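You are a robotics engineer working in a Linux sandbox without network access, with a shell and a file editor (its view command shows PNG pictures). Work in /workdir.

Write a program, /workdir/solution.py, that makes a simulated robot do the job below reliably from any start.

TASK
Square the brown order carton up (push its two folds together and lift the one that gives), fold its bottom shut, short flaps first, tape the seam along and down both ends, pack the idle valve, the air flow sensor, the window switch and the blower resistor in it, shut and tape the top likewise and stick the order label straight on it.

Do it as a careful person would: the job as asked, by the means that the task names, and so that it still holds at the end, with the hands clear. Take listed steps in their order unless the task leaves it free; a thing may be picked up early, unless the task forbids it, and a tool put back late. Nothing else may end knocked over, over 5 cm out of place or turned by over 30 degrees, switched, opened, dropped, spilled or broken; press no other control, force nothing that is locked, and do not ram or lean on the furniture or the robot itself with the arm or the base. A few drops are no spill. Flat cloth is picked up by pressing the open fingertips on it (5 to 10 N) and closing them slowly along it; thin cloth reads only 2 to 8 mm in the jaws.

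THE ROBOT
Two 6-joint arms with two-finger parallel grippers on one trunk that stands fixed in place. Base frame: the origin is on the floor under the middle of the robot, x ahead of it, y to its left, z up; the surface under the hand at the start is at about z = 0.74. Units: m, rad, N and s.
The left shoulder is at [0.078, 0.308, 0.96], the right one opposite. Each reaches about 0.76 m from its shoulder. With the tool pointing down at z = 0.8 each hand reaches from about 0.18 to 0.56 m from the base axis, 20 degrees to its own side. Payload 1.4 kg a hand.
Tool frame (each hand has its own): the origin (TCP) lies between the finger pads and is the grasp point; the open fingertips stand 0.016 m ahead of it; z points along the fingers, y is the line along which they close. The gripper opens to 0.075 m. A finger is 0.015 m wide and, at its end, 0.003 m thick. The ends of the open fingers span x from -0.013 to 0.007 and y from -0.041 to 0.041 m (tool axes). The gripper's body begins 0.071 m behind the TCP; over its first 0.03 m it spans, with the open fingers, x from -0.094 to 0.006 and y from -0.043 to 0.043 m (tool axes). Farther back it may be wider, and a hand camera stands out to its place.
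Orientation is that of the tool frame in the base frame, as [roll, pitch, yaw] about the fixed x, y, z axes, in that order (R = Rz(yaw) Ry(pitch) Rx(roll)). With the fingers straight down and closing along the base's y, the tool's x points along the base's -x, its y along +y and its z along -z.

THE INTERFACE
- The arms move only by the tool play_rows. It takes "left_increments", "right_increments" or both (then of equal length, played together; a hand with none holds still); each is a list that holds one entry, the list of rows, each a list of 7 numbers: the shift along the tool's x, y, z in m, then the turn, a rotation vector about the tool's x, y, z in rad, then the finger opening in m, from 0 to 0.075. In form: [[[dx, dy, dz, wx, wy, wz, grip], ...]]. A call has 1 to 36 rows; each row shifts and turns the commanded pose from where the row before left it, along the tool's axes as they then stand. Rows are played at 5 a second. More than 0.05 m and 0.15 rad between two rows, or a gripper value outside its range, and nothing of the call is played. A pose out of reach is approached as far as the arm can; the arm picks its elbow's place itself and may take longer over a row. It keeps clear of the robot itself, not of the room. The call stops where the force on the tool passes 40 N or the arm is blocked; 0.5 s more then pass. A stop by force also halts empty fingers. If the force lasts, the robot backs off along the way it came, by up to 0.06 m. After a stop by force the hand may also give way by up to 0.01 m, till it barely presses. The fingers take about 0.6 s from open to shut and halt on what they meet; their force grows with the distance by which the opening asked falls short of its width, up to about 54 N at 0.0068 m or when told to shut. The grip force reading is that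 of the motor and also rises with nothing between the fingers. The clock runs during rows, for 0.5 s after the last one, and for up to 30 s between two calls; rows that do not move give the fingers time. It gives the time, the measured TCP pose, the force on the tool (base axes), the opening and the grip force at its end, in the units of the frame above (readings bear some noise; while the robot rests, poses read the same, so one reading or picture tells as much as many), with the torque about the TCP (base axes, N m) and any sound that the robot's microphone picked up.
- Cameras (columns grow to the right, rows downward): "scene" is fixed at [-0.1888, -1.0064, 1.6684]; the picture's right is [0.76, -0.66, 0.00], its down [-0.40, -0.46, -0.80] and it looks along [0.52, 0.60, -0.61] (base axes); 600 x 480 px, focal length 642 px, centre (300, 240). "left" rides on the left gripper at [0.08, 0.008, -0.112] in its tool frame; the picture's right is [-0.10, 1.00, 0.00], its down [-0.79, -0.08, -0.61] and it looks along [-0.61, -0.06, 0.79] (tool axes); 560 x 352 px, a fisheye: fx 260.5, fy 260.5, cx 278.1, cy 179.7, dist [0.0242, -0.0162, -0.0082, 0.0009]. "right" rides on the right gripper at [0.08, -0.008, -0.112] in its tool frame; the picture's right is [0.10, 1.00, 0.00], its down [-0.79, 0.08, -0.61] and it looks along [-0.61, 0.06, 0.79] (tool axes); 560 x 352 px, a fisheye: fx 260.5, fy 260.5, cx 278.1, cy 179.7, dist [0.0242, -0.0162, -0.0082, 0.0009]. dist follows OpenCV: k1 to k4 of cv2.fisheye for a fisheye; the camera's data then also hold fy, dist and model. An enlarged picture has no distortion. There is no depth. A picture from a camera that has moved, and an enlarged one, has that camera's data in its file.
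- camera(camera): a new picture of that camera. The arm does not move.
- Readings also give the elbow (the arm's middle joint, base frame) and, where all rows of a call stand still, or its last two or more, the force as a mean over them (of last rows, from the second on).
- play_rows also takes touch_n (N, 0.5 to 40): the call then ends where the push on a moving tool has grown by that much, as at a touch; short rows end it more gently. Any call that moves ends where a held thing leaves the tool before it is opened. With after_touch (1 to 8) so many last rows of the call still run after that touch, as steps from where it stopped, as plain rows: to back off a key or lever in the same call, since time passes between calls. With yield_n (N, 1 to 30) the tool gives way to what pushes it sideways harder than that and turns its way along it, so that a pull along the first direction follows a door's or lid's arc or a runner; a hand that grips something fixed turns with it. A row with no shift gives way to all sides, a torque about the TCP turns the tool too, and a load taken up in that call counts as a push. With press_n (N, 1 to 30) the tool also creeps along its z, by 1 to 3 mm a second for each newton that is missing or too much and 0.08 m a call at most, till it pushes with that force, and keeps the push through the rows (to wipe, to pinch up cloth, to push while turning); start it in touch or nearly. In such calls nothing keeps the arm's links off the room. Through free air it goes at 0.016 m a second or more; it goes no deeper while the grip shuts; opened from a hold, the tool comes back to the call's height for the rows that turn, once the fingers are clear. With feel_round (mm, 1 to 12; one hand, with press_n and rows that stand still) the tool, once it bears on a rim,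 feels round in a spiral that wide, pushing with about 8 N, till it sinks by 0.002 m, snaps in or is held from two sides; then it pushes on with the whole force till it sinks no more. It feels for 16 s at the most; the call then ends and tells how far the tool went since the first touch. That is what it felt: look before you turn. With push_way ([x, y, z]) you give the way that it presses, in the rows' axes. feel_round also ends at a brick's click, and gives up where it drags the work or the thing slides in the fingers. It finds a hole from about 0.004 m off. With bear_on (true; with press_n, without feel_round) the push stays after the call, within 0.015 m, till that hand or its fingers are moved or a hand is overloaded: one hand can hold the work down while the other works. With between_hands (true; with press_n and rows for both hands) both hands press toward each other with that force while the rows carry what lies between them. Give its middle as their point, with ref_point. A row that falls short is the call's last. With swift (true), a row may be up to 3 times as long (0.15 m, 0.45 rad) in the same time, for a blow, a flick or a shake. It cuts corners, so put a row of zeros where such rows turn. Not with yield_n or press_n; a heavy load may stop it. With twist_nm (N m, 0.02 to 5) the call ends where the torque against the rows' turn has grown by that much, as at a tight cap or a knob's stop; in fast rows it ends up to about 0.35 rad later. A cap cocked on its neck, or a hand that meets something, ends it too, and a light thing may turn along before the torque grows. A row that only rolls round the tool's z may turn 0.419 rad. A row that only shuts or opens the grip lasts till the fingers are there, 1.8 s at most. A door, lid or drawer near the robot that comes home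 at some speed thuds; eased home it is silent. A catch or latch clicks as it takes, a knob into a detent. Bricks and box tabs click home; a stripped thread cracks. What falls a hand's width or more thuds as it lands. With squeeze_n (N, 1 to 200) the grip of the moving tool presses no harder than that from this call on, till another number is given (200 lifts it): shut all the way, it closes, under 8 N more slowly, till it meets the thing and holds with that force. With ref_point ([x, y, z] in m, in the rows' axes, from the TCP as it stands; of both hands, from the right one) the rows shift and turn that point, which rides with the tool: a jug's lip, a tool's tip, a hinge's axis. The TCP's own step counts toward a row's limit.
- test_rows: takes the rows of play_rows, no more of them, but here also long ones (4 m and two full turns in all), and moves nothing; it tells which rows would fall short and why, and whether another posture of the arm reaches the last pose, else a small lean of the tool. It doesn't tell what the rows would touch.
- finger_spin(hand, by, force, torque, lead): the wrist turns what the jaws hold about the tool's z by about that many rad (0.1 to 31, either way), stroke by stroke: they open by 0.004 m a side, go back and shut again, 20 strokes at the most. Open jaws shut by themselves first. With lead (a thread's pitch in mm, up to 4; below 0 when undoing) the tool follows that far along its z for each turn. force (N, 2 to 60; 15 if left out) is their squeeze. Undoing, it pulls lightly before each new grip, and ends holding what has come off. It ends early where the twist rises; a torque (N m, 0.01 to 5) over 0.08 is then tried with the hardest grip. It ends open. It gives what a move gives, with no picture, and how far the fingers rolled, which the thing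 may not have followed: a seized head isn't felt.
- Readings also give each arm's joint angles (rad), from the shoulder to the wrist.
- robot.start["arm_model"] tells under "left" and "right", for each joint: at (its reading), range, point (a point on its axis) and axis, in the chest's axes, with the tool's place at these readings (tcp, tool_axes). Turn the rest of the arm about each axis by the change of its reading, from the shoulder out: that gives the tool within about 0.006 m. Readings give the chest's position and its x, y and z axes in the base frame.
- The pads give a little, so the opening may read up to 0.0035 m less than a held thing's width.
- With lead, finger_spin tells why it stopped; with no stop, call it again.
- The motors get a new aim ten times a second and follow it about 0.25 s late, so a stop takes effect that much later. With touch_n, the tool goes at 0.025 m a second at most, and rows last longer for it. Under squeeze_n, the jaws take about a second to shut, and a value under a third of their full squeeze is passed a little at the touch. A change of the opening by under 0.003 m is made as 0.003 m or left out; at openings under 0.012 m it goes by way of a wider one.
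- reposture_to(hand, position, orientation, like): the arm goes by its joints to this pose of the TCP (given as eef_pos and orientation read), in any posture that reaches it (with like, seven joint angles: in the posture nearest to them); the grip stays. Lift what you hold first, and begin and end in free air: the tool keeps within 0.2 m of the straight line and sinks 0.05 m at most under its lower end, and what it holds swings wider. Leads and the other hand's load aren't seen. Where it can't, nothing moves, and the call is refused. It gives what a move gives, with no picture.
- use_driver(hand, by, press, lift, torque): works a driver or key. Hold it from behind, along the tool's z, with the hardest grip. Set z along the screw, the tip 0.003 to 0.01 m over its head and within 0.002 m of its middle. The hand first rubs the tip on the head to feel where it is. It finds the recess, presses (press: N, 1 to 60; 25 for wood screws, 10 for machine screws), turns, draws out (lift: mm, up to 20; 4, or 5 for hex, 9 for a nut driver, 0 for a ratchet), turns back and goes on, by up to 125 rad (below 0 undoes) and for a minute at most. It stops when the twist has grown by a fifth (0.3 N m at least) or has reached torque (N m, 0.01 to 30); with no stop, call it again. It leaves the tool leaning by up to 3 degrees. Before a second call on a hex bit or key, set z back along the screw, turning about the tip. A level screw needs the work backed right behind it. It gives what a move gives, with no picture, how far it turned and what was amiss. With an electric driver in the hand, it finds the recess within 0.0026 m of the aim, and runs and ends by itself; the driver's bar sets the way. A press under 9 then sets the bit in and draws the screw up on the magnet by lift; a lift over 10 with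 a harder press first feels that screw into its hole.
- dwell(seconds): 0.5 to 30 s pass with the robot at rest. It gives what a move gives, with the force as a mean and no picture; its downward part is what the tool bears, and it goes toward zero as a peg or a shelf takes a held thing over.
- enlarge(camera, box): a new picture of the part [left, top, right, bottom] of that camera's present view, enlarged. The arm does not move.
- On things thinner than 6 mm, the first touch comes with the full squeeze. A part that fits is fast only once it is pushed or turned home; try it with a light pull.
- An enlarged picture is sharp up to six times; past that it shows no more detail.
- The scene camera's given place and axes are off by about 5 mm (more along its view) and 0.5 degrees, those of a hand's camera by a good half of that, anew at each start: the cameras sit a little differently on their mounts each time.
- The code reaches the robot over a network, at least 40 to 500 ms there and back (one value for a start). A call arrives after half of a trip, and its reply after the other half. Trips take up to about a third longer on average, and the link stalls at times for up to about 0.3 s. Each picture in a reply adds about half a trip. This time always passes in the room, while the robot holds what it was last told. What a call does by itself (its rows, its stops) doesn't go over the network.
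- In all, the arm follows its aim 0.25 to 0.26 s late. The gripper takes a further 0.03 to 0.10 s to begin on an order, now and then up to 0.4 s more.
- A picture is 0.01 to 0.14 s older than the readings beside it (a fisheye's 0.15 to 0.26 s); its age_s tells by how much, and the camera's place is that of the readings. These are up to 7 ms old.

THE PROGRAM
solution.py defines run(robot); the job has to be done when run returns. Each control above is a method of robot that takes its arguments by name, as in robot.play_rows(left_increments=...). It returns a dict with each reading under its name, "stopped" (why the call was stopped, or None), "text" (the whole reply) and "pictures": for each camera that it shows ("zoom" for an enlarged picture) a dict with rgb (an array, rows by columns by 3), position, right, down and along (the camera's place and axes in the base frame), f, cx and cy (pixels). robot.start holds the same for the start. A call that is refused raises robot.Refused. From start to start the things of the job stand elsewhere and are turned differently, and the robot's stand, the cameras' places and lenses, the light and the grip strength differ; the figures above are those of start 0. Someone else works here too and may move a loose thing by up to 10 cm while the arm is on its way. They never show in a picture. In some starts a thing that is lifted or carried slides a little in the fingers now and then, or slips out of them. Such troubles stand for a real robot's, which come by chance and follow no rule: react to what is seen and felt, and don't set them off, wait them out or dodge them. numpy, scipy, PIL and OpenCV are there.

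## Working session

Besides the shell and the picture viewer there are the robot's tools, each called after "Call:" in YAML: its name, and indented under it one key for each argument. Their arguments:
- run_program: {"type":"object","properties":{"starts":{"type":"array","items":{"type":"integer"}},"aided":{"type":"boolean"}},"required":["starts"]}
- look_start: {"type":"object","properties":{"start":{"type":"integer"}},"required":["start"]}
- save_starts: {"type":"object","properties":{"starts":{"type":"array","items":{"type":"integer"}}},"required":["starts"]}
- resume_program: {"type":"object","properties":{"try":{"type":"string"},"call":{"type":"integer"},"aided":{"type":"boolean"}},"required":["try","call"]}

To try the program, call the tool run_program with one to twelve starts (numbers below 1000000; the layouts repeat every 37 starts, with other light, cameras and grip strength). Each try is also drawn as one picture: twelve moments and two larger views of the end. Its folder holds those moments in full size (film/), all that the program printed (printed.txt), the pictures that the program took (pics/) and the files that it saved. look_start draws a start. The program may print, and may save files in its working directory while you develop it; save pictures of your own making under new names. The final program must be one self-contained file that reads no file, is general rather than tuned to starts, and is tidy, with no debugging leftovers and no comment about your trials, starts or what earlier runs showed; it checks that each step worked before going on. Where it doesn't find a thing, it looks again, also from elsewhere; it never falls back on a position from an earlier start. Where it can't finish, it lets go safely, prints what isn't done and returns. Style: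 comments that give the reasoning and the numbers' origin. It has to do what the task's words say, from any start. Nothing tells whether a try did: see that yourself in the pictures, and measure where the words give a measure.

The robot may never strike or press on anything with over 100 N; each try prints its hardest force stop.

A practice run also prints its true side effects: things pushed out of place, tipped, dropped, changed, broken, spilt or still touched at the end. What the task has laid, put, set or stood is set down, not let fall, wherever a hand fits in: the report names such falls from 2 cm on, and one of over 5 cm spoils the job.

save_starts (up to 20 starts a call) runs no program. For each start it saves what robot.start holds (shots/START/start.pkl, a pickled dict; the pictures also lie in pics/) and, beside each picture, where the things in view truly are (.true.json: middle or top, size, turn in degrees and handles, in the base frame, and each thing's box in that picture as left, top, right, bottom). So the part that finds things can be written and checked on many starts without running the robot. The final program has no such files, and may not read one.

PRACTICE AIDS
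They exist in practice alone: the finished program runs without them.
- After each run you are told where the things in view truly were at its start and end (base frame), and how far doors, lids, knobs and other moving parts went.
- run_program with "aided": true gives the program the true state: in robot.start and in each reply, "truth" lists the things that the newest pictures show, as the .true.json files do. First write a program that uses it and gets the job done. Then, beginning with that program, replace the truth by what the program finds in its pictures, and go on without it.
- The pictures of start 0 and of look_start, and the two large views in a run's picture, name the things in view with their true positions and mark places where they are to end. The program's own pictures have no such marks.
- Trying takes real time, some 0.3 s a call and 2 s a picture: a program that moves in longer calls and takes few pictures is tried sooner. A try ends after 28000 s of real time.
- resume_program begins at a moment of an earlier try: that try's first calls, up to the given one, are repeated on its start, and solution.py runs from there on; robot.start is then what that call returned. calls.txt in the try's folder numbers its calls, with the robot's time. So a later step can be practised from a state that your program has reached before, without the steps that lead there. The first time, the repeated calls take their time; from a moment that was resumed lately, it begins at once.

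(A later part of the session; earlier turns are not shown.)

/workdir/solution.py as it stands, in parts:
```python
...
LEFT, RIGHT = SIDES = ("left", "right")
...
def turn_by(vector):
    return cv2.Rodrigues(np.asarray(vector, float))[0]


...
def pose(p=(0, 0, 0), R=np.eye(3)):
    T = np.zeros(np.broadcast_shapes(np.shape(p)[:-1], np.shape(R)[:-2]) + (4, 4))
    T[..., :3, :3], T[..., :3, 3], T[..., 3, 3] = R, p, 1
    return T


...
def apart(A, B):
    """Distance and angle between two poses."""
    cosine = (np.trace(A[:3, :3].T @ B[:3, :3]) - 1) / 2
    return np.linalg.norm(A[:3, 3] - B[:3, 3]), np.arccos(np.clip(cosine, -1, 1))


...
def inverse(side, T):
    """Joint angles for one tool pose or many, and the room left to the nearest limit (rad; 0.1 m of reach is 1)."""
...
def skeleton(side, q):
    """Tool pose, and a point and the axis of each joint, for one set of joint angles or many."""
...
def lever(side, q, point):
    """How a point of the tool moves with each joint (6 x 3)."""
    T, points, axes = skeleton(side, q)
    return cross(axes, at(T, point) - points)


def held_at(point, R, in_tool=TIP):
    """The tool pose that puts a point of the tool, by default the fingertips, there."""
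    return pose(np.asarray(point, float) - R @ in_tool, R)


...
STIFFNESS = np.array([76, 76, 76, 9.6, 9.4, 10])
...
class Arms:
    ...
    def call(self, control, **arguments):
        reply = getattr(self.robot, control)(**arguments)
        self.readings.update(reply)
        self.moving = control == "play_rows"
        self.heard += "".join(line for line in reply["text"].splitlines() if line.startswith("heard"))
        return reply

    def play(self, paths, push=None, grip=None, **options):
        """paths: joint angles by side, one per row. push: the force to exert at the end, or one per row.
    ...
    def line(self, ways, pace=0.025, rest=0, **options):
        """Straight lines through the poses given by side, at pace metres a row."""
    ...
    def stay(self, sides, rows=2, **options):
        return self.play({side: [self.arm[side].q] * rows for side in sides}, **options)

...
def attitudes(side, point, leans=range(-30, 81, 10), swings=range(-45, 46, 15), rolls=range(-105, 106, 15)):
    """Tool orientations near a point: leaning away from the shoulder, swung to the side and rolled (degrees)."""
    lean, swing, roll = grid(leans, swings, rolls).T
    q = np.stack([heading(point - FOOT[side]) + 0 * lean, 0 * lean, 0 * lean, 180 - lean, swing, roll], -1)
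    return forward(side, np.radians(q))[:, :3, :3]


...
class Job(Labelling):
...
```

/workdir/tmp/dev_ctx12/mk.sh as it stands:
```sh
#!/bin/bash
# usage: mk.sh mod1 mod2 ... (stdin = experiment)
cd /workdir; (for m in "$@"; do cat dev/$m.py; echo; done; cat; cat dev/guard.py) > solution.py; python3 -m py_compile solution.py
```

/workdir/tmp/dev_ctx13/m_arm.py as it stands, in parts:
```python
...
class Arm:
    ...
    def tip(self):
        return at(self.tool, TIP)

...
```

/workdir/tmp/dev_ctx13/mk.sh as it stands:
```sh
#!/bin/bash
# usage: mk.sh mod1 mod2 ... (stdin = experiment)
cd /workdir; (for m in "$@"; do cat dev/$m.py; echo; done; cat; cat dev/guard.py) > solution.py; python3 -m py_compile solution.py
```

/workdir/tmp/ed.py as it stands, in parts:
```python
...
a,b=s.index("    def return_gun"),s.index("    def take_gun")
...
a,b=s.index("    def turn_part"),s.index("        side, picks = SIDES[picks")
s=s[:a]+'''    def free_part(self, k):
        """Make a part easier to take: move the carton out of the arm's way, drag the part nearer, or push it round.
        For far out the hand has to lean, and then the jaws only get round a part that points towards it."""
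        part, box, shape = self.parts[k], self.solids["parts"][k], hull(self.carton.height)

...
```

```bash
cd /workdir && cp -r dev tmp/dev_ctx14 && cat > tmp/e5.py <<'EOF'
def run(robot):
    g=Job(robot); a=g.arm[RIGHT]; P_=builtins.print
    def est(t):
        out=[]
        for s in SIDES:
            arm=g.arm[s]; q=inverse(s,arm.reading)[0]
            tq=lever(s,q,0*Z)@g.readings[s+'_ft_force']+skeleton(s,q)[2]@g.readings[s+'_wrist_torque']
            qs=inverse(s,arm.sent)[0]
            out.append('%s d %s est-err %s F %s'%(s[0],np.degrees(qs-q).round(1),np.degrees(q-tq/STIFFNESS-qs).round(1),arm.force))
        P_(t,' | '.join(out))
    Q=np.radians([-35,-15,85,75,0,0]); P=np.radians([-5,-15,85,75,0,0])
    def home(t):
        g.play({RIGHT:np.linspace(a.q,Q+.05,20),LEFT:np.linspace(g.arm[LEFT].q,P+.05,20)},push={LEFT:0*Z,RIGHT:0*Z}); est(t+'1'); g.play({RIGHT:[Q]*4,LEFT:[P]*4}); est(t)
    def raw(rows,**o):
        for r in rows: a.sent=a.sent@pose(r[:3],turn_by(r[3:6]))
        r=g.call('play_rows',right_increments=[[[float(x) for x in r] for r in rows]],**o); P_([l[:210] for l in r['text'].split('\n') if 'reach' in l or 'stopped' in l])
    def repost(s):
        try:
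            t=g.readings['clock']; T=g.arm[s].reading
            r=g.call('reposture_to',hand=s,position=list(g.readings[s+'_eef_pos']),orientation=list(g.readings[s+'_orientation']),like=list(g.readings[s+'_joint angles']))
            g.arm[s].sent=T; P_('reposture',g.readings['clock']-t,r['stopped'],apart(T,g.arm[s].reading))
        except Exception as e: P_('refused',e, [k for k in g.readings if 'joint' in k]); g.arm[s].sent=g.arm[s].reading
        g.arm[s].q=g.arm[s].joints
    home('first')
    raw([[0,0,0,0,-.1,0,0]]*4+[[0,0,0,0,.1,0,0]]*4); est('passing')
    raw([[0,0,0,0,-.1,0,0]]*4); est('ending-'); a.sent=a.reading; a.q=a.joints; est('reset'); repost(RIGHT); est('rep'); home('home')
    raw([[0,0,0,0,.1,0,0]]*4); est('ending+'); a.sent=a.reading; a.q=a.joints; est('reset'); home('home')
    down=lambda s,x,y,z: held_at((x,y,z),attitudes(s,np.array([x,y,z]),[10],[0],[0])[0])
    g.line({LEFT:down(LEFT,.33,.33,.80),RIGHT:down(RIGHT,.3,-.25,.80)},grip={LEFT:0,RIGHT:0}); est('above')
    g.line({LEFT:down(LEFT,.33,.33,.745)},pace=.006,push={LEFT:-12*Z}); est('press')
    try: g.line({RIGHT:down(RIGHT,.3,-.25,.66)},pace=.004,touch_n=10)
    except Missed as e: P_(e)
    est('touch')
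    g.line({RIGHT:down(RIGHT,.3,-.25,.8)}); est('up')
    try: g.line({RIGHT:down(RIGHT,.3,-.25,.745)},pace=.006); g.stay([RIGHT],20,push={RIGHT:-55*Z})
    except Missed as e: P_(e)
    est('force')
    g.line({RIGHT:down(RIGHT,.3,-.25,.85),LEFT:down(LEFT,.33,.33,.85)},push={LEFT:0*Z,RIGHT:0*Z}); est('up')
EOF
cat dev/go.sh; dev/go.sh "$(cat tmp/e5.py)"; tail -30 solution.py | head -12
```

```text
#!/bin/bash
# go.sh 'settings' : build the dev program
cd /workdir; echo "$1" | dev/mk.sh $(cat dev/mods) x_run
        g.play({RIGHT:np.linspace(a.q,Q+.05,20),LEFT:np.linspace(g.arm[LEFT].q,P+.05,20)},push={LEFT:0*Z,RIGHT:0*Z}); est(t+'1'); g.play({RIGHT:[Q]*4,LEFT:[P]*4}); est(t)
    def raw(rows,**o):
        for r in rows: a.sent=a.sent@pose(r[:3],turn_by(r[3:6]))
        r=g.call('play_rows',right_increments=[[[float(x) for x in r] for r in rows]],**o); P_([l[:210] for l in r['text'].split('\n') if 'reach' in l or 'stopped' in l])
    def repost(s):
        try:
            t=g.readings['clock']; T=g.arm[s].reading
            r=g.call('reposture_to',hand=s,position=list(g.readings[s+'_eef_pos']),orientation=list(g.readings[s+'_orientation']),like=list(g.readings[s+'_joint angles']))
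            g.arm[s].sent=T; P_('reposture',g.readings['clock']-t,r['stopped'],apart(T,g.arm[s].reading))
        except Exception as e: P_('refused',e, [k for k in g.readings if 'joint' in k]); g.arm[s].sent=g.arm[s].reading
        g.arm[s].q=g.arm[s].joints
    home('first')
```

Call:
run_program:
  starts: [0]

```text
start 0: the program ran to its end; ended at 44 s after 17 calls; force stops 0; side effects: none; picture: runs/090_start0/film.png
truly, at the start (base frame, m): brown order carton middle [0.544, -0.247, 0.742], turned -95.0 degrees; idle valve middle [0.576, -0.059, 0.758], turned -118.0 degrees; brown order carton inside top [0.499, -0.244, 0.829], turned -95.0 degrees; air flow sensor middle [0.454, 0.025, 0.753], turned -39.0 degrees; window switch middle [0.559, 0.168, 0.756], turned -175.0 degrees; blower resistor middle [0.638, 0.113, 0.755], turned -89.0 degrees; order label middle [0.75, -0.075, 0.815], turned -99.0 degrees; brown order carton front bottom flap middle [0.45, -0.239, 0.742], turned to 0.0 degrees (shut 90.0, open 0.0); brown order carton back bottom flap middle [0.436, -0.409, 0.752], turned to 0.0 degrees (shut 90.0, open 0.0); brown order carton left bottom flap middle [0.457, -0.205, 0.749], turned to 0.0 degrees (shut 90.0, open 0.0); brown order carton right bottom flap middle [0.436, -0.444, 0.745], turned to -0.0 degrees (shut 90.0, open 0.0); brown order carton back wall middle [0.529, -0.417, 0.752], turned to 178.0 degrees (shut 90.0, open 0.0); brown order carton left wall middle [0.547, -0.212, 0.749], turned to 2.0 degrees (shut 90.0, open 0.0); brown order carton right wall middle [0.526, -0.452, 0.745], turned to 2.0 degrees (shut 90.0, open 0.0); brown order carton front top flap middle [0.637, -0.256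, 0.742], turned to 0.0 degrees (shut 90.0, open 0.0); brown order carton left top flap middle [0.636, -0.22, 0.749], turned to 0.0 degrees (shut 90.0, open 0.0)
truly, at the end (base frame, m): brown order carton middle [0.544, -0.247, 0.742], turned -95.0 degrees; idle valve middle [0.576, -0.059, 0.758], turned -118.0 degrees; brown order carton inside top [0.499, -0.244, 0.829], turned -95.0 degrees; air flow sensor middle [0.454, 0.025, 0.753], turned -39.0 degrees; window switch middle [0.559, 0.168, 0.756], turned -175.0 degrees; blower resistor middle [0.638, 0.113, 0.755], turned -89.0 degrees; order label middle [0.75, -0.075, 0.815], turned -99.0 degrees; brown order carton front bottom flap middle [0.45, -0.239, 0.742], turned to 0.0 degrees (shut 90.0, open 0.0); brown order carton left bottom flap middle [0.457, -0.205, 0.749], turned to 0.0 degrees (shut 90.0, open 0.0); brown order carton back bottom flap middle [0.436, -0.409, 0.752], turned to 0.0 degrees (shut 90.0, open 0.0); brown order carton right bottom flap middle [0.436, -0.444, 0.745], turned to -0.0 degrees (shut 90.0, open 0.0); brown order carton left wall middle [0.547, -0.212, 0.749], turned to 2.0 degrees (shut 90.0, open 0.0); brown order carton back wall middle [0.529, -0.417, 0.752], turned to 178.0 degrees (shut 90.0, open 0.0); brown order carton right wall middle [0.526, -0.452, 0.745], turned to 2.0 degrees (shut 90.0, open 0.0); brown order carton left top flap middle [0.636, -0.22, 0.749], turned to 0.0 degrees (shut 90.0, open 0.0); brown order carton front top flap middle [0.637, -0.256, 0.742], turned to 0.0 degrees (shut 90.0, open 0.0)
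truly, parts that move: brown order carton front bottom flap turns from 90 (shut) to 0 (open) degrees: 0 at the start, 0 to 0 on the way, 0 at the end; brown order carton back bottom flap turns from 90 (shut) to 0 (open) degrees: 0 at the start, 0 to 0 on the way, 0 at the end; brown order carton left bottom flap turns from 90 (shut) to 0 (open) degrees: 0 at the start, 0 to 0 on the way, 0 at the end; brown order carton right bottom flap turns from 90 (shut) to 0 (open) degrees: -0 at the start, -0 to -0 on the way, -0 at the end; brown order carton back wall turns from 90 (shut) to 0 (open) degrees: 178 at the start, 178 to 178 on the way, 178 at the end; brown order carton left wall turns from 90 (shut) to 0 (open) degrees: 2 at the start, 2 to 2 on the way, 2 at the end; brown order carton right wall turns from 90 (shut) to 0 (open) degrees: 2 at the start, 2 to 2 on the way, 2 at the end; brown order carton front top flap turns from 90 (shut) to 0 (open) degrees: 0 at the start, 0 to 0 on the way, 0 at the end
  0.1] F [-0.5 -0.1  0.3]
home1 l d [0.4 0.7 0.6 1.  0.8 0.9] est-err [-0.3 -0.1  0.1  0.3  0.1 -0.5] F [-0.1 -0.9  2.7] | r d [ 0.3  0.7 -1.2  1.1  1.   0.5] est-err [-0.2 -1.1  0.1 -6.   0.4  0.2] F [-2.7  0.6 -4.2]
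home l d [-0.1 -0.5 -0.4 -1.  -0.7 -0.8] est-err [ 0.1  0.3 -0.2 -2.3  0.3  0.3] F [-1.2  0.2 -2.2] | r d [-0.  -0.6 -0.8 -0.6 -0.9 -0.3] est-err [-0.1  0.5  0.8  1.4 -0.1 -0.2] F [1.  0.1 0.3]
['right hand out of reach, approached as far as the arm can: row 3 (row 3: joint 4 at its end (1 is at the shoulder); short by 0.002 m and 0.105 rad)']
ending+ l d [-0.1 -0.5 -0.4 -1.  -0.7 -0.6] est-err [-0.1  0.3 -0.1 -1.9 -0.7  0. ] F [-1.1  1.1 -1.7] | r d [  0.   12.7 -17.   16.2  -0.6  -0. ] est-err [  0.1 -13.   16.  -22.1   1.1   0.1] F [-3.1  1.1 -4.3]
reset l d [-0.1 -0.5 -0.4 -1.  -0.7 -0.6] est-err [-0.1  0.3 -0.1 -1.9 -0.7  0. ] F [-1.1  1.1 -1.7] | r d [0. 0. 0. 0. 0. 0.] est-err [ 0.2 -0.3 -1.  -5.9  0.6  0.1] F [-3.1  1.1 -4.3]
home1 l d [0.2 0.5 0.6 1.  1.  0.6] est-err [-0.1 -0.2 -0.1  0.5 -0.  -0.2] F [ 0.4 -0.6  1.9] | r d [ 0.6 -0.9  1.4 -2.2  1.3  1.2] est-err [-0.5  1.2 -0.3  7.7 -0.  -0.7] F [ 2.1 -2.4  4.2]
home l d [-1.3  0.1 -1.5 -0.6  0.2 -1.4] est-err [ 1.  -0.5  0.5 -4.6 -2.2  0.8] F [-1.8  1.6 -3.6] | r d [-0.6  0.1 -0.9 -1.8 -0.1 -0.3] est-err [ 0.4 -0.3  0.4 -0.8 -1.6 -0.5] F [ 0.1  1.8 -1.5]
above l d [ 0.1  0.6  0.2 -0.9  0.9 -1.2] est-err [ 0.2 -0.4  0.1  1.7  0.5  0.9] F [ 0.8 -0.9  0.8] | r d [ 0.5  1.7 -0.7 -2.3  0.7 -0.8] est-err [-0.3 -1.4  1.1  3.5  0.2  0.5] F [ 1.2 -0.3  1.3]
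press l d [ 0.1  0.9  0.5 -0.8  0.7 -0.6] est-err [-0.2 -0.6 -0.3  1.1 -1.3 -0.1] F [0.4 1.  1.2] | r d [ 0.4  1.6 -0.6 -1.2  0.7 -0.8] est-err [-0.3 -1.4  0.8  0.5 -0.1  0.6] F [-0.2 -0.4  2.1]
touch l d [ 0.1  0.9  0.4 -0.3  0.7 -0.6] est-err [-0.2 -0.5 -0.2 -0.3 -1.2  0.1] F [-0.2  0.7  2.4] | r d [0. 0. 0. 0. 0. 0.] est-err [ 0.1  0.4  0.3  0.6  0.5 -0.1] F [ 0.5 -0.1  2.2]
up l d [ 0.1  0.9  0.4 -0.3  0.7 -0.6] est-err [-0.3 -0.7 -0.2  0.8 -1.8 -0.1] F [0.4 1.3 0.8] | r d [-0.7 -1.7 -1.5  2.9 -1.1 -0.1] est-err [ 0.5  1.2  0.8 -4.4 -0.4 -0.4] F [-1.4  0.9 -2.3]
force l d [ 0.1  0.9  0.4 -0.3  0.7 -0.6] est-err [ 0.  -0.4  0.2  2.   0.1  0.2] F [ 1.5 -0.1  1.5] | r d [0. 0. 0. 0. 0. 0.] est-err [-0.   0.4  0.3  0.1 -0.6 -0.1] F [0.3 0.2 2.3]
up l d [ 0.2 -1.2 -1.   2.4  0.6 -0.5] est-err [-0.2  0.9  0.7 -2.2 -0.2  0.5] F [ 0.   0.1 -1.8] | r d [-0.5 -1.1 -1.8  2.5 -0.3 -0. ] est-err [ 0.4  1.   1.6 -2.6 -0.7 -0.4] F [-0.3  0.6 -0.7]
```

```bash
cd /workdir && cut -c1-330 runs/090_start0/printed.txt | head -12; cut -c1-250 runs/090_start0/log.txt; grep -v "est-err" runs/090_start0/printed.txt | cut -c1-250
```

```text
first1 l d [-0.5 -0.6 -1.1 -0.9  0.9 -1. ] est-err [ 0.2  0.4  0.5 -2.4 -2.2  0.3] F [-1.5  1.9 -2. ] | r d [-0.6 -0.6 -1.2  0.8  0.9  0.5] est-err [ 0.5  0.   0.4 -1.9 -1.  -0.4] F [ 0.3  0.5 -3.6]
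first l d [-0.2 -0.7 -0.8 -0.9 -0.8 -1. ] est-err [ 0.1  0.3  0.1 -2.2 -0.4  0.6] F [-0.7  0.9 -2.8] | r d [ 0.  -0.5 -0.6 -0.6 -1.1 -0.2] est-err [-0.4  0.4  0.8  2.4 -1.1 -0.4] F [2.2 0.6 0.4]
[]
passing l d [-0.3 -0.7 -0.8 -0.9 -0.8 -1. ] est-err [ 0.1  0.4  0.2 -2.2 -0.5  0.4] F [-0.9  1.  -2.1] | r d [ 0.1  0.5 -1.3  2.7 -0.8 -0.2] est-err [ 0.1 -1.   0.1 -8.5  1.6  0.4] F [-2.5  0.3 -4.5]
[]
ending- l d [-0.3 -0.7 -0.8 -0.9 -0.8 -1. ] est-err [-0.   0.1  0.1 -0.8 -1.2  0.3] F [ 0.5  1.5 -2.7] | r d [-0.8 -0.4  1.4 -3.2  0.9 -0.3] est-err [ 0.3  0.7 -0.7  6.9 -3.1 -0.4] F [2.5 1.4 2.4]
reset l d [-0.3 -0.7 -0.8 -0.9 -0.8 -1. ] est-err [-0.   0.1  0.1 -0.8 -1.2  0.3] F [ 0.5  1.5 -2.7] | r d [0. 0. 0. 0. 0. 0.] est-err [-0.5  0.2  0.7  3.7 -2.2 -0.7] F [2.5 1.4 2.4]
reposture 0.7999999999999989 None (np.float64(0.005212485011968724), np.float64(0.02300000000001789))
rep l d [-0.3 -0.7 -0.8 -0.9 -0.8 -1. ] est-err [ 0.1  0.1  0.  -1.8 -0.5  0.3] F [-0.1  1.  -3.1] | r d [-0.1  0.1 -0.2  1.4  0.1 -0.1] est-err [ 0.2  0.1  0.3 -1.   0.3  0.1] F [-0.5 -0.1  0.3]
home1 l d [0.4 0.7 0.6 1.  0.8 0.9] est-err [-0.3 -0.1  0.1  0.3  0.1 -0.5] F [-0.1 -0.9  2.7] | r d [ 0.3  0.7 -1.2  1.1  1.   0.5] est-err [-0.2 -1.1  0.1 -6.   0.4  0.2] F [-2.7  0.6 -4.2]
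home l d [-0.1 -0.5 -0.4 -1.  -0.7 -0.8] est-err [ 0.1  0.3 -0.2 -2.3  0.3  0.3] F [-1.2  0.2 -2.2] | r d [-0.  -0.6 -0.8 -0.6 -0.9 -0.3] est-err [-0.1  0.5  0.8  1.4 -0.1 -0.2] F [1.  0.1 0.3]
['right hand out of reach, approached as far as the arm can: row 3 (row 3: joint 4 at its end (1 is at the shoulder); short by 0.002 m and 0.105 rad)']
   >> [8] right hand out of reach, approached as far as the arm can: row 3 (row 3: joint 4 at its end (1 is at the shoulder); short by 0.002 m and 0.105 rad)
   >> [13] right hand out of reach, approached as far as the arm can: row 25 (row 25: the arm would meet the robot's body; short by 0.004 m and 0.0 rad)
   >> [16] right hand out of reach, approached as far as the arm can: row 4 (row 4: the arm would meet the robot's body; short by 0.004 m and 0.017 rad)
[]
[]
reposture 0.7999999999999989 None (np.float64(0.005212485011968724), np.float64(0.02300000000001789))
['right hand out of reach, approached as far as the arm can: row 3 (row 3: joint 4 at its end (1 is at the shoulder); short by 0.002 m and 0.105 rad)']
```

View /workdir/runs/090_start0/film.png

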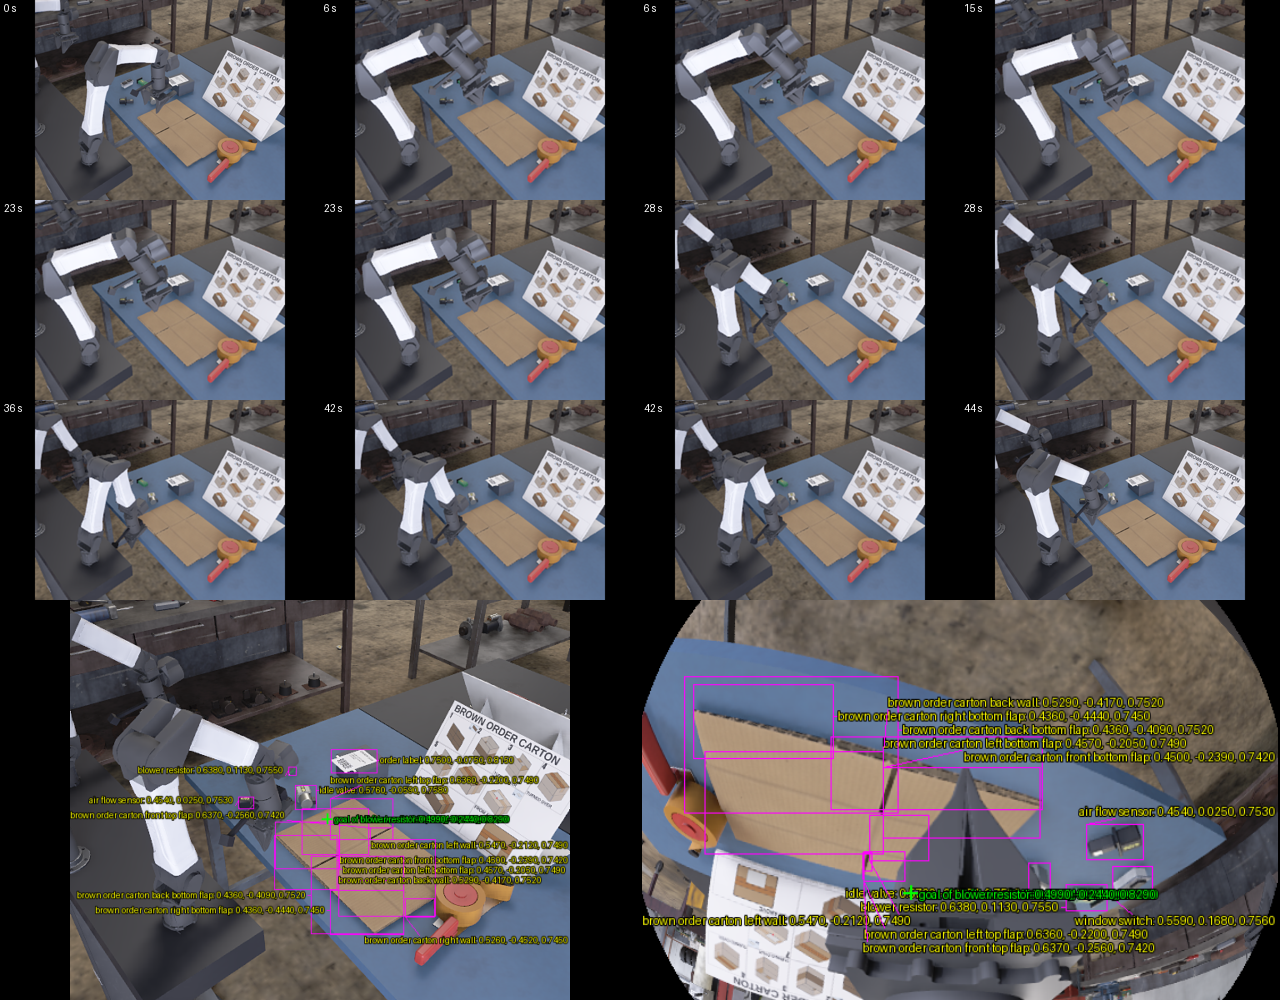

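```bash
cd /workdir && cat > tmp/e5.py <<'EOF'
def run(robot):
    g=Job(robot); a=g.arm[RIGHT]; P_=print
    def est(t):
        out=[]
        for s in SIDES:
            arm=g.arm[s]; q=inverse(s,arm.reading)[0]
            qs=inverse(s,arm.sent)[0]
            out.append('%s d %s z %.4f F %s'%(s[0],np.degrees(qs-q).round(1),arm.tip[2],arm.force))
        P_(t,' | '.join(out))
    def raw(rows,**o):
        for r in rows: a.sent=a.sent@pose(r[:3],turn_by(r[3:6]))
        r=g.call('play_rows',right_increments=[[[float(x) for x in r] for r in rows]],**o)
    def repost(s):
        try:
            t=g.readings['clock']; T=g.arm[s].reading; S=g.arm[s].sent
            r=g.call('reposture_to',hand=s,position=S[:3,3].tolist(),orientation=Rotation.from_matrix(S[:3,:3]).as_euler('xyz').tolist(),like=list(g.readings[s+'_joint angles']))
            P_('reposture',g.readings['clock']-t,r['stopped'],apart(T,g.arm[s].reading),r['text'][:100])
        except Exception as e: P_('refused',e); g.arm[s].sent=g.arm[s].reading; g.arm[s].q=g.arm[s].joints
    down=lambda s,x,y,z: held_at((x,y,z),attitudes(s,np.array([x,y,z]),[10],[0],[0])[0])
    g.line({LEFT:down(LEFT,.45,.2,.80),RIGHT:down(RIGHT,.5,-.3,.80)},grip={LEFT:0,RIGHT:0}); est('above')
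    g.line({LEFT:down(LEFT,.45,.2,.74)},pace=.006,push={LEFT:-12*Z}); est('press')
    repost(LEFT); est('rep'); g.stay([LEFT]); est('stay')
    try: g.line({RIGHT:down(RIGHT,.5,-.3,.66)},pace=.004,touch_n=10)
    except Missed as e: P_(e)
    est('touch')
    g.line({RIGHT:down(RIGHT,.5,-.3,.8)}); est('up')
    try: g.line({RIGHT:down(RIGHT,.5,-.3,.755)},pace=.006); g.stay([RIGHT],20,push={RIGHT:-55*Z})
    except Missed as e: P_(e)
    est('force')
    g.line({RIGHT:down(RIGHT,.5,-.3,.8)}); est('up')
    g.line({RIGHT:down(RIGHT,.5,-.3,.85),LEFT:down(LEFT,.45,.2,.85)},push={LEFT:0*Z,RIGHT:0*Z}); est('up')
    g.line({LEFT:down(LEFT,.45,.2,.74)},pace=.006,push={LEFT:-12*Z}); est('press')
    Q=np.radians([-35,-15,85,75,0,0])
    g.play({RIGHT:np.linspace(a.q,Q,20)})
    raw([[0,0,0,0,.1,0,0]]*4); est('ending+'); repost(RIGHT); est('rep'); g.play({RIGHT:np.linspace(a.q,Q,10)}); est('home')
    raw([[0,0,0,0,.1,0,0]]*4+[[0,0,0,0,-.1,0,0]]*4); est('passing+'); repost(RIGHT); est('rep'); g.play({RIGHT:np.linspace(a.q,Q-.05,10)}); est('home')
    g.line({LEFT:down(LEFT,.45,.2,.85)},push={LEFT:0*Z}); est('up')
EOF
dev/go.sh "$(cat tmp/e5.py)"
```

```text
(no output)
```

Call:
run_program:
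  starts: [0]
  aided: true

```text
start 0: the program ran to its end; ended at 42 s after 19 calls; force stops 1, the hardest at 48 N; side effects: none; picture: runs/091_start0/film.png
truly, at the start (base frame, m): brown order carton middle [0.544, -0.247, 0.742], turned -95.0 degrees; idle valve middle [0.576, -0.059, 0.758], turned -118.0 degrees; brown order carton inside top [0.499, -0.244, 0.829], turned -95.0 degrees; air flow sensor middle [0.454, 0.025, 0.753], turned -39.0 degrees; window switch middle [0.559, 0.168, 0.756], turned -175.0 degrees; blower resistor middle [0.638, 0.113, 0.755], turned -89.0 degrees; order label middle [0.75, -0.075, 0.815], turned -99.0 degrees; brown order carton front bottom flap middle [0.45, -0.239, 0.742], turned to 0.0 degrees (shut 90.0, open 0.0); brown order carton back bottom flap middle [0.436, -0.409, 0.752], turned to 0.0 degrees (shut 90.0, open 0.0); brown order carton left bottom flap middle [0.457, -0.205, 0.749], turned to 0.0 degrees (shut 90.0, open 0.0); brown order carton right bottom flap middle [0.436, -0.444, 0.745], turned to -0.0 degrees (shut 90.0, open 0.0); brown order carton back wall middle [0.529, -0.417, 0.752], turned to 178.0 degrees (shut 90.0, open 0.0); brown order carton left wall middle [0.547, -0.212, 0.749], turned to 2.0 degrees (shut 90.0, open 0.0); brown order carton right wall middle [0.526, -0.452, 0.745], turned to 2.0 degrees (shut 90.0, open 0.0); brown order carton front top flap middle [0.637, -0.256, 0.742], turned to 0.0 degrees (shut 90.0, open 0.0); brown order carton left top flap middle [0.636, -0.22, 0.749], turned to 0.0 degrees (shut 90.0, open 0.0)
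truly, at the end (base frame, m): brown order carton middle [0.544, -0.246, 0.742], turned -95.0 degrees; idle valve middle [0.576, -0.059, 0.758], turned -118.0 degrees; brown order carton inside top [0.499, -0.243, 0.829], turned -95.0 degrees; air flow sensor middle [0.454, 0.025, 0.753], turned -39.0 degrees; window switch middle [0.559, 0.168, 0.756], turned -175.0 degrees; order label middle [0.75, -0.075, 0.815], turned -99.0 degrees; brown order carton left bottom flap middle [0.457, -0.204, 0.749], turned to 0.0 degrees (shut 90.0, open 0.0); label feeder middle [0.776, -0.079, 0.778], turned -99.0 degrees; brown order carton left wall middle [0.547, -0.211, 0.749], turned to 2.0 degrees (shut 90.0, open 0.0)
truly, parts that move: brown order carton front bottom flap turns from 90 (shut) to 0 (open) degrees: 0 at the start, 0 to 0 on the way, 0 at the end; brown order carton back bottom flap turns from 90 (shut) to 0 (open) degrees: 0 at the start, 0 to 0 on the way, 0 at the end; brown order carton left bottom flap turns from 90 (shut) to 0 (open) degrees: 0 at the start, 0 to 0 on the way, 0 at the end; brown order carton right bottom flap turns from 90 (shut) to 0 (open) degrees: -0 at the start, -0 to -0 on the way, -0 at the end; brown order carton back wall turns from 90 (shut) to 0 (open) degrees: 178 at the start, 178 to 178 on the way, 178 at the end; brown order carton left wall turns from 90 (shut) to 0 (open) degrees: 2 at the start, 2 to 2 on the way, 2 at the end; brown order carton right wall turns from 90 (shut) to 0 (open) degrees: 2 at the start, 2 to 2 on the way, 2 at the end; brown order carton front top flap turns from 90 (shut) to 0 (open) degrees: 0 at the start, 0 to 0 on the way, 0 at the end
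```

```bash
cd /workdir && cut -c1-250 runs/091_start0/log.txt
```

```text
above l d [-0.2  1.4 -1.4 -1.   0.9 -0.9] z 0.7974 F [-6.1  2.   0.5] | r d [-0.1  1.7 -1.9 -0.8 -0.8  0.7] z 0.7970 F [-6.1 -0.6 -0.6]
press l d [-0.1  4.6  2.  -4.   0.5 -0.6] z 0.7347 F [-1.3  0.5 16.9] | r d [-0.1  1.7 -2.  -0.2 -0.7  0.6] z 0.7968 F [-6.1 -0.2  1.2]
reposture 0.7999999999999998 None (np.float64(0.00024494897427829084), np.float64(2.1073424255447017e-08)) clock: 6.6
left_eef_pos: [0.4296, 0.2032, 0.7537]
left_orientation: [3.135, 0.108, 2.885]
left_ft_fo
rep l d [-0.1  4.6  2.  -4.   0.5 -0.6] z 0.7348 F [-0.1  0.9 16.7] | r d [-0.1  1.7 -2.  -0.2 -0.7  0.6] z 0.7968 F [-6.5  0.4  0.7]
stay l d [-0.1  4.6  2.  -4.   0.5 -0.6] z 0.7348 F [ 1.6 -0.1 16.7] | r d [-0.1  1.7 -2.  -0.2 -0.7  0.6] z 0.7968 F [-6.1 -0.2  0.4]
   >> [5] stopped in row 19 (right hand): the force on the tool changed by as much as was asked; the commanded pose now lies on the row's line, as far along as the tool got
stopped in row 19 (right hand): the force on the tool changed by as much as was asked; the commanded pose now lies on the row's line, as far along as the tool got
touch l d [-0.2  5.1  2.  -4.2  0.6 -0.7] z 0.7378 F [ 0.3 -0.7  6.2] | r d [0. 0. 0. 0. 0. 0.] z 0.7488 F [ 0.  -0.6  4. ]
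up l d [-0.2  5.1  2.  -4.2  0.6 -0.7] z 0.7379 F [-0.4  1.   5. ] | r d [-0.1 -1.8 -0.7  1.6  0.1 -0.4] z 0.8006 F [-0.6  0.8 -1.2]
   >> [8] stopped in row 16 (right hand): the force on the tool passed its limit at 48 N (the readings are from after the stop); the commanded pose is now the measured one
stopped in row 16 (right hand): the force on the tool passed its limit at 48 N (the readings are from after the stop); the commanded pose is now the measured one
force l d [-0.2  5.1  2.  -4.3  0.6 -0.7] z 0.7381 F [-0.5 -0.8  1.5] | r d [0. 0. 0. 0. 0. 0.] z 0.7481 F [0.  0.1 3.4]
up l d [-0.2  5.2  2.  -4.3  0.6 -0.7] z 0.7381 F [-0.8  0.8  1.6] | r d [-0.  -3.  -0.2  0.7  0.8 -0.5] z 0.7934 F [-0.4  0.1 -0.9]
up l d [-0.4  1.1  4.8 -3.2  0.6 -0.7] z 0.8927 F [ 0.2 -0.3 -1.6] | r d [-0.  -2.9 -1.5  1.   0.7 -0.5] z 0.8386 F [-0.3  0.5 -2.9]
press l d [-0.2  6.7  2.1 -4.7  0.6 -0.7] z 0.7484 F [-0.1  0.6  2.4] | r d [-0.1 -2.9 -1.4  0.5  0.7 -0.5] z 0.8391 F [-0.3 -0.4 -2.8]
   >> [13] right hand out of reach, approached as far as the arm can: row 3 (row 3: joint 4 at its end (1 is at the shoulder); short by 0.001 m and 0.105 rad)
ending+ l d [-0.2  6.7  2.1 -4.4  0.6 -0.7] z 0.7480 F [-0.4 -0.8  2. ] | r d [ -1.1  11.9 -15.7  15.4   1.4  -1. ] z 1.1083 F [-1.6  2.1 -4. ]
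refused it found no way there; nothing moved
rep l d [-0.2  6.7  2.1 -4.4  0.6 -0.7] z 0.7480 F [-0.4 -0.8  2. ] | r d [0. 0. 0. 0. 0. 0.] z 1.1083 F [-1.6  2.1 -4. ]
home l d [-0.2  6.7  2.1 -4.4  0.6 -0.7] z 0.7480 F [ 0.2 -0.3  1.5] | r d [-0.4 -1.1  1.5 -2.1  0.6 -0.5] z 1.1190 F [1.8 0.9 3.5]
   >> [15] right hand out of reach, approached as far as the arm can: row 3 (row 3: joint 4 at its end (1 is at the shoulder); short by 0.001 m and 0.105 rad)
passing+ l d [-0.2  6.7  2.1 -4.4  0.6 -0.7] z 0.7480 F [-0.1 -0.6  2.4] | r d [ -0.1 -10.7  11.9 -12.6   0.   -0.2] z 1.1149 F [-2.4  0.8 -4.1]
reposture 0.8999999999999986 None (np.float64(0.01041249249699607), np.float64(0.17026693686804717)) clock: 37.8
left_eef_pos: [0.4354, 0.202, 0.767]
left_orientation: [3.136, 0.138, 2.885]
left_ft_for
rep l d [-0.2  6.7  2.1 -4.4  0.6 -0.7] z 0.7480 F [ 1.4 -0.1  2. ] | r d [-0.4  0.   1.2 -2.9  0.6 -0.3] z 1.1206 F [0.5 0.2 4.3]
home l d [-0.2  6.7  2.1 -4.4  0.6 -0.7] z 0.7480 F [0.2 0.  2. ] | r d [-0.4 -0.8 -1.1 -1.  -0.9 -0.5] z 1.1550 F [ 0.4  1.2 -2.5]
up l d [-0.3  1.3  4.3 -3.2  0.6 -0.7] z 0.8916 F [ 0.5 -0.1 -1.5] | r d [-0.5 -0.8 -1.1 -1.  -0.7 -0.5] z 1.1557 F [ 0.5  1.4 -3.6]
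```

```bash
cd /workdir && grep -n "self.play(\|if self.line\|not self.line\|= self.line\|touch_n" dev/m_*.py; cat dev/m_body.py; sed -n 1,200p dev/dry.py | head -90
```

```text
dev/m_arm.py:149:        return self.play({side: path + path[-1:] * rest for side, path in paths.items()}, **options)
dev/m_arm.py:152:        return self.play({side: [self.arm[side].q] * rows for side in sides}, **options)
dev/m_eyes.py:85:            self.play({side: [*np.linspace(self.arm[side].q, q, rows), q, q] for side, q in zip(SIDES, postures)})
dev/m_plan.py:166:            if self.play({side: path}, push={side: np.zeros(3)}, grip={side: opening}):

# ------------------------------------------------------------------ what may collide
# The arm and hand are a set of balls, everything else is boxes.

# One finger: x, distance outward from its pad, z and radius. It is a triangular
# plate, straight along its +x edge and thickening towards the palm.
FINGER = np.array([[0.000, 0.000, 0.010, 0.006], [-0.008, 0.001, -0.006, 0.009], [-0.003, 0.006, -0.026, 0.010],
                   [-0.031, 0.006, -0.026, 0.011], [-0.008, 0.012, -0.053, 0.016], [-0.045, 0.012, -0.053, 0.018],
                   [-0.078, 0.010, -0.063, 0.016]])
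# Palm, motor, camera stalk, camera and the ends of the fingers' rails: x, y, z and radius.
PALM = np.array([[-0.044, 0, -0.092, 0.049], [-0.044, 0, -0.135, 0.036], [0.010, 0, -0.138, 0.014],
                 [0.048, 0, -0.132, 0.014], [0.088, 0, -0.125, 0.028]]
                + [[x, y, -0.08, 0.012] for x in (-0.012, -0.076) for y in (-0.037, 0.037)])
# The four long edges of the shut fingers: where each begins at the tip, and the way it runs.
RIDGE_START = np.array([[x, y, 0.016] for x in (0.007, -0.008) for y in (0.003, -0.003)])
RIDGE_WAY = np.array([[x, y, -1] for x in (0, -1) for y in (0.36, -0.36)])


def hand_balls(opening):
    fingers = [(FINGER + [0, opening / 2, 0, 0]) * [1, sign, 1, 1] for sign in (1, -1)]
    return np.vstack([np.stack(fingers, 1).reshape(-1, 4), PALM])


def body_balls(side, q, opening, load=np.zeros((0, 4))):
    """Centres (... x n x 3) and radii of the balls of hand, load and arm; the two fingertips come first."""
    T, points, axes = skeleton(side, q)
    riding = np.vstack([hand_balls(opening), load])
    shoulder, elbow, cuff, wrist = (points[..., k, :] for k in range(1, 5))
    # The forearm is cranked: it leaves the elbow 0.06 m off the joint.
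    chord = unit(cuff - elbow)
    crank = cuff - 0.245 * (np.cos(FORE_BEND) * chord + np.sin(FORE_BEND) * cross(axes[..., 1, :], chord))
    links = [(wrist, 0.04), (wrist + 0.062 * axes[..., 4, :], 0.044), (cuff, 0.048), (elbow, 0.06)]
    links += [(cuff + t * (crank - cuff), 0.042) for t in (0.2, 0.4, 0.6, 0.8, 1.0)]
    links += [(shoulder + t * (elbow - shoulder), 0.048) for t in (0.0, 0.25, 0.5, 0.75)]
    centres = np.concatenate([riding[:, :3] @ np.swapaxes(T[..., :3, :3], -1, -2) + T[..., None, :3, 3],
                              np.stack([centre for centre, _ in links], -2)], -2)
    return centres, np.concatenate([riding[:, 3], [radius for _, radius in links]])


class Box:
    """A box, given by a frame and its lowest and highest corner in that frame."""

    SIGNS = np.array([[x, y, z] for x in (-1, 1) for y in (-1, 1) for z in (-1, 1)])

    def __init__(self, frame, low, high):
        self.frame = frame @ pose((np.asarray(low) + high) / 2)
        self.half = (np.asarray(high) - low) / 2

    def distance(self, points):
        """Below 0 inside."""
        beyond = np.abs((points - self.frame[:3, 3]) @ self.frame[:3, :3]) - self.half
        return length(np.maximum(beyond, 0)) + np.minimum(beyond.max(-1), 0)

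    def entry(self, starts, ways, margin=0.0):
        """After how many of their ways rays enter the box; infinite where they miss it."""
        ways = ways @ self.frame[:3, :3] + 1e-9
        middle, half = (self.frame[:3, 3] - starts) @ self.frame[:3, :3] / ways, (self.half + margin) / np.abs(ways)
        first = np.maximum((middle - half).max(-1), 0)
        return np.where(first < (middle + half).min(-1), first, np.inf)

    def corners(self):
        return at(self.frame, self.SIGNS * self.half)

    def points(self):
        return at(self.frame, grid(*(np.linspace(-1, 1, count) for count in (7, 5, 4))) * self.half)

    def placed(self, frame):
        return Box(frame @ self.frame, -self.half, self.half)


# The beam that carries both arms, and the mast behind them, as the scene camera shows them.
TRUNK = [Box(pose(), (-0.1, -0.44, 0.77), (0.17, 0.44, 0.85)), Box(pose(), (-0.1, -0.07, 0), (0.04, 0.07, 1.7))]
"""dry.py [starts|all] [-v]: run solution.py on a purely kinematic robot with perception stubbed"""
import os; os.environ['OMP_NUM_THREADS']=os.environ['OPENBLAS_NUM_THREADS']='1'
import pickle,sys,io,contextlib,traceback,time,copy,signal,multiprocessing as mp
src=open('/workdir/solution.py').read(); src=src[:src.index('import os as _os')] if 'import os as _os' in src else src
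exec(compile(src,'/workdir/solution.py','exec'))
W=_U(open('/workdir/dev/worlds.pkl','rb')).load()
LOG=[];CLOCK=[0]
def call(self,control,**a):
    CLOCK[0]+=a.get('seconds',0)+.3+sum([.5+.2*len(a[k][0]) for k in a if k.endswith('increments')][:1]); self.readings['clock']=CLOCK[0]
    for h,arm in self.arm.items():
        T=forward(h,arm.q-arm.unread(arm.q)); self.readings[h+'_eef_pos']=T[:3,3]; self.readings[h+'_orientation']=Rotation.from_matrix(T[:3,:3]).as_euler('xyz'); self.readings[h+'_finger_gap']=arm.grip
    return dict(self.readings,stopped=None,text='heard: rip, rip',pictures=dict(self.robot.start['pictures'],zoom=self.robot.start['pictures']['scene']))
Arms.call=call; save=lambda g,name='',**k:LOG.append('[%s]'%name); TRACE=0
trace=rep=angles=zoomat=hzoom=lambda *a,**k:None
def note(g,side,way,costs): LOG.append('%s%s %.1f'%(sys._getframe(1).f_code.co_name[:6],side[0].upper(),min(costs)))
play0=Arms.play
def play(self,paths,**k):
    for h,p in paths.items():
        q,m=inverse(h,forward(h,np.array(p)))
        if m.min()<.0: LOG.append('LOW(%s %s %.2f)'%([f.name for f in traceback.extract_stack() if f.name not in ('play','line','stay','go')][-1],h[0],m.min()))
    return play0(self,paths,**k)
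Arms.play=play
exec(open('/workdir/dev/stubs.py').read())
def one(s):
    class Fake:
        start=pickle.load(open('/workdir/shots/%d/start.pkl'%s,'rb')); world=copy.deepcopy(W[s])
        class Refused(Exception): pass
    LOG.clear();CLOCK[0]=41;t=time.time();out=io.StringIO();signal.signal(signal.SIGALRM,lambda *a:1/0);signal.alarm(500)
    try:
        with contextlib.redirect_stdout(out): run(Fake())
        end='ok'
    except Failed as e: end='FAILED '+str(e)+' in '+'>'.join(f.name for f in traceback.extract_tb(e.__traceback__)[2:])
    except Exception: end=traceback.format_exc()[-400:]
    signal.alarm(0)
    log=LOG if '-v' in sys.argv else [l for l in LOG if not l.split()[-1].replace('.','').replace('-','').isdigit() and l[0]!='[' or l[0]!='[' and float(l.split()[-1])>float(os.environ.get('OVER',2))]
    return '%d: %s => %s (sim %.0f cpu %.0f)'%(s,', '.join(log),end,CLOCK[0],time.time()-t)+('\n'+out.getvalue() if '-p' in sys.argv else '')
if __name__=='__main__':
    a=[x for x in sys.argv[1:] if x[0]!='-']; starts=range(37) if a==['all'] else [int(x) for x in a] or [12]
    with mp.Pool(2) as p:
        for r in p.imap(one,starts): print(r,flush=True)
```

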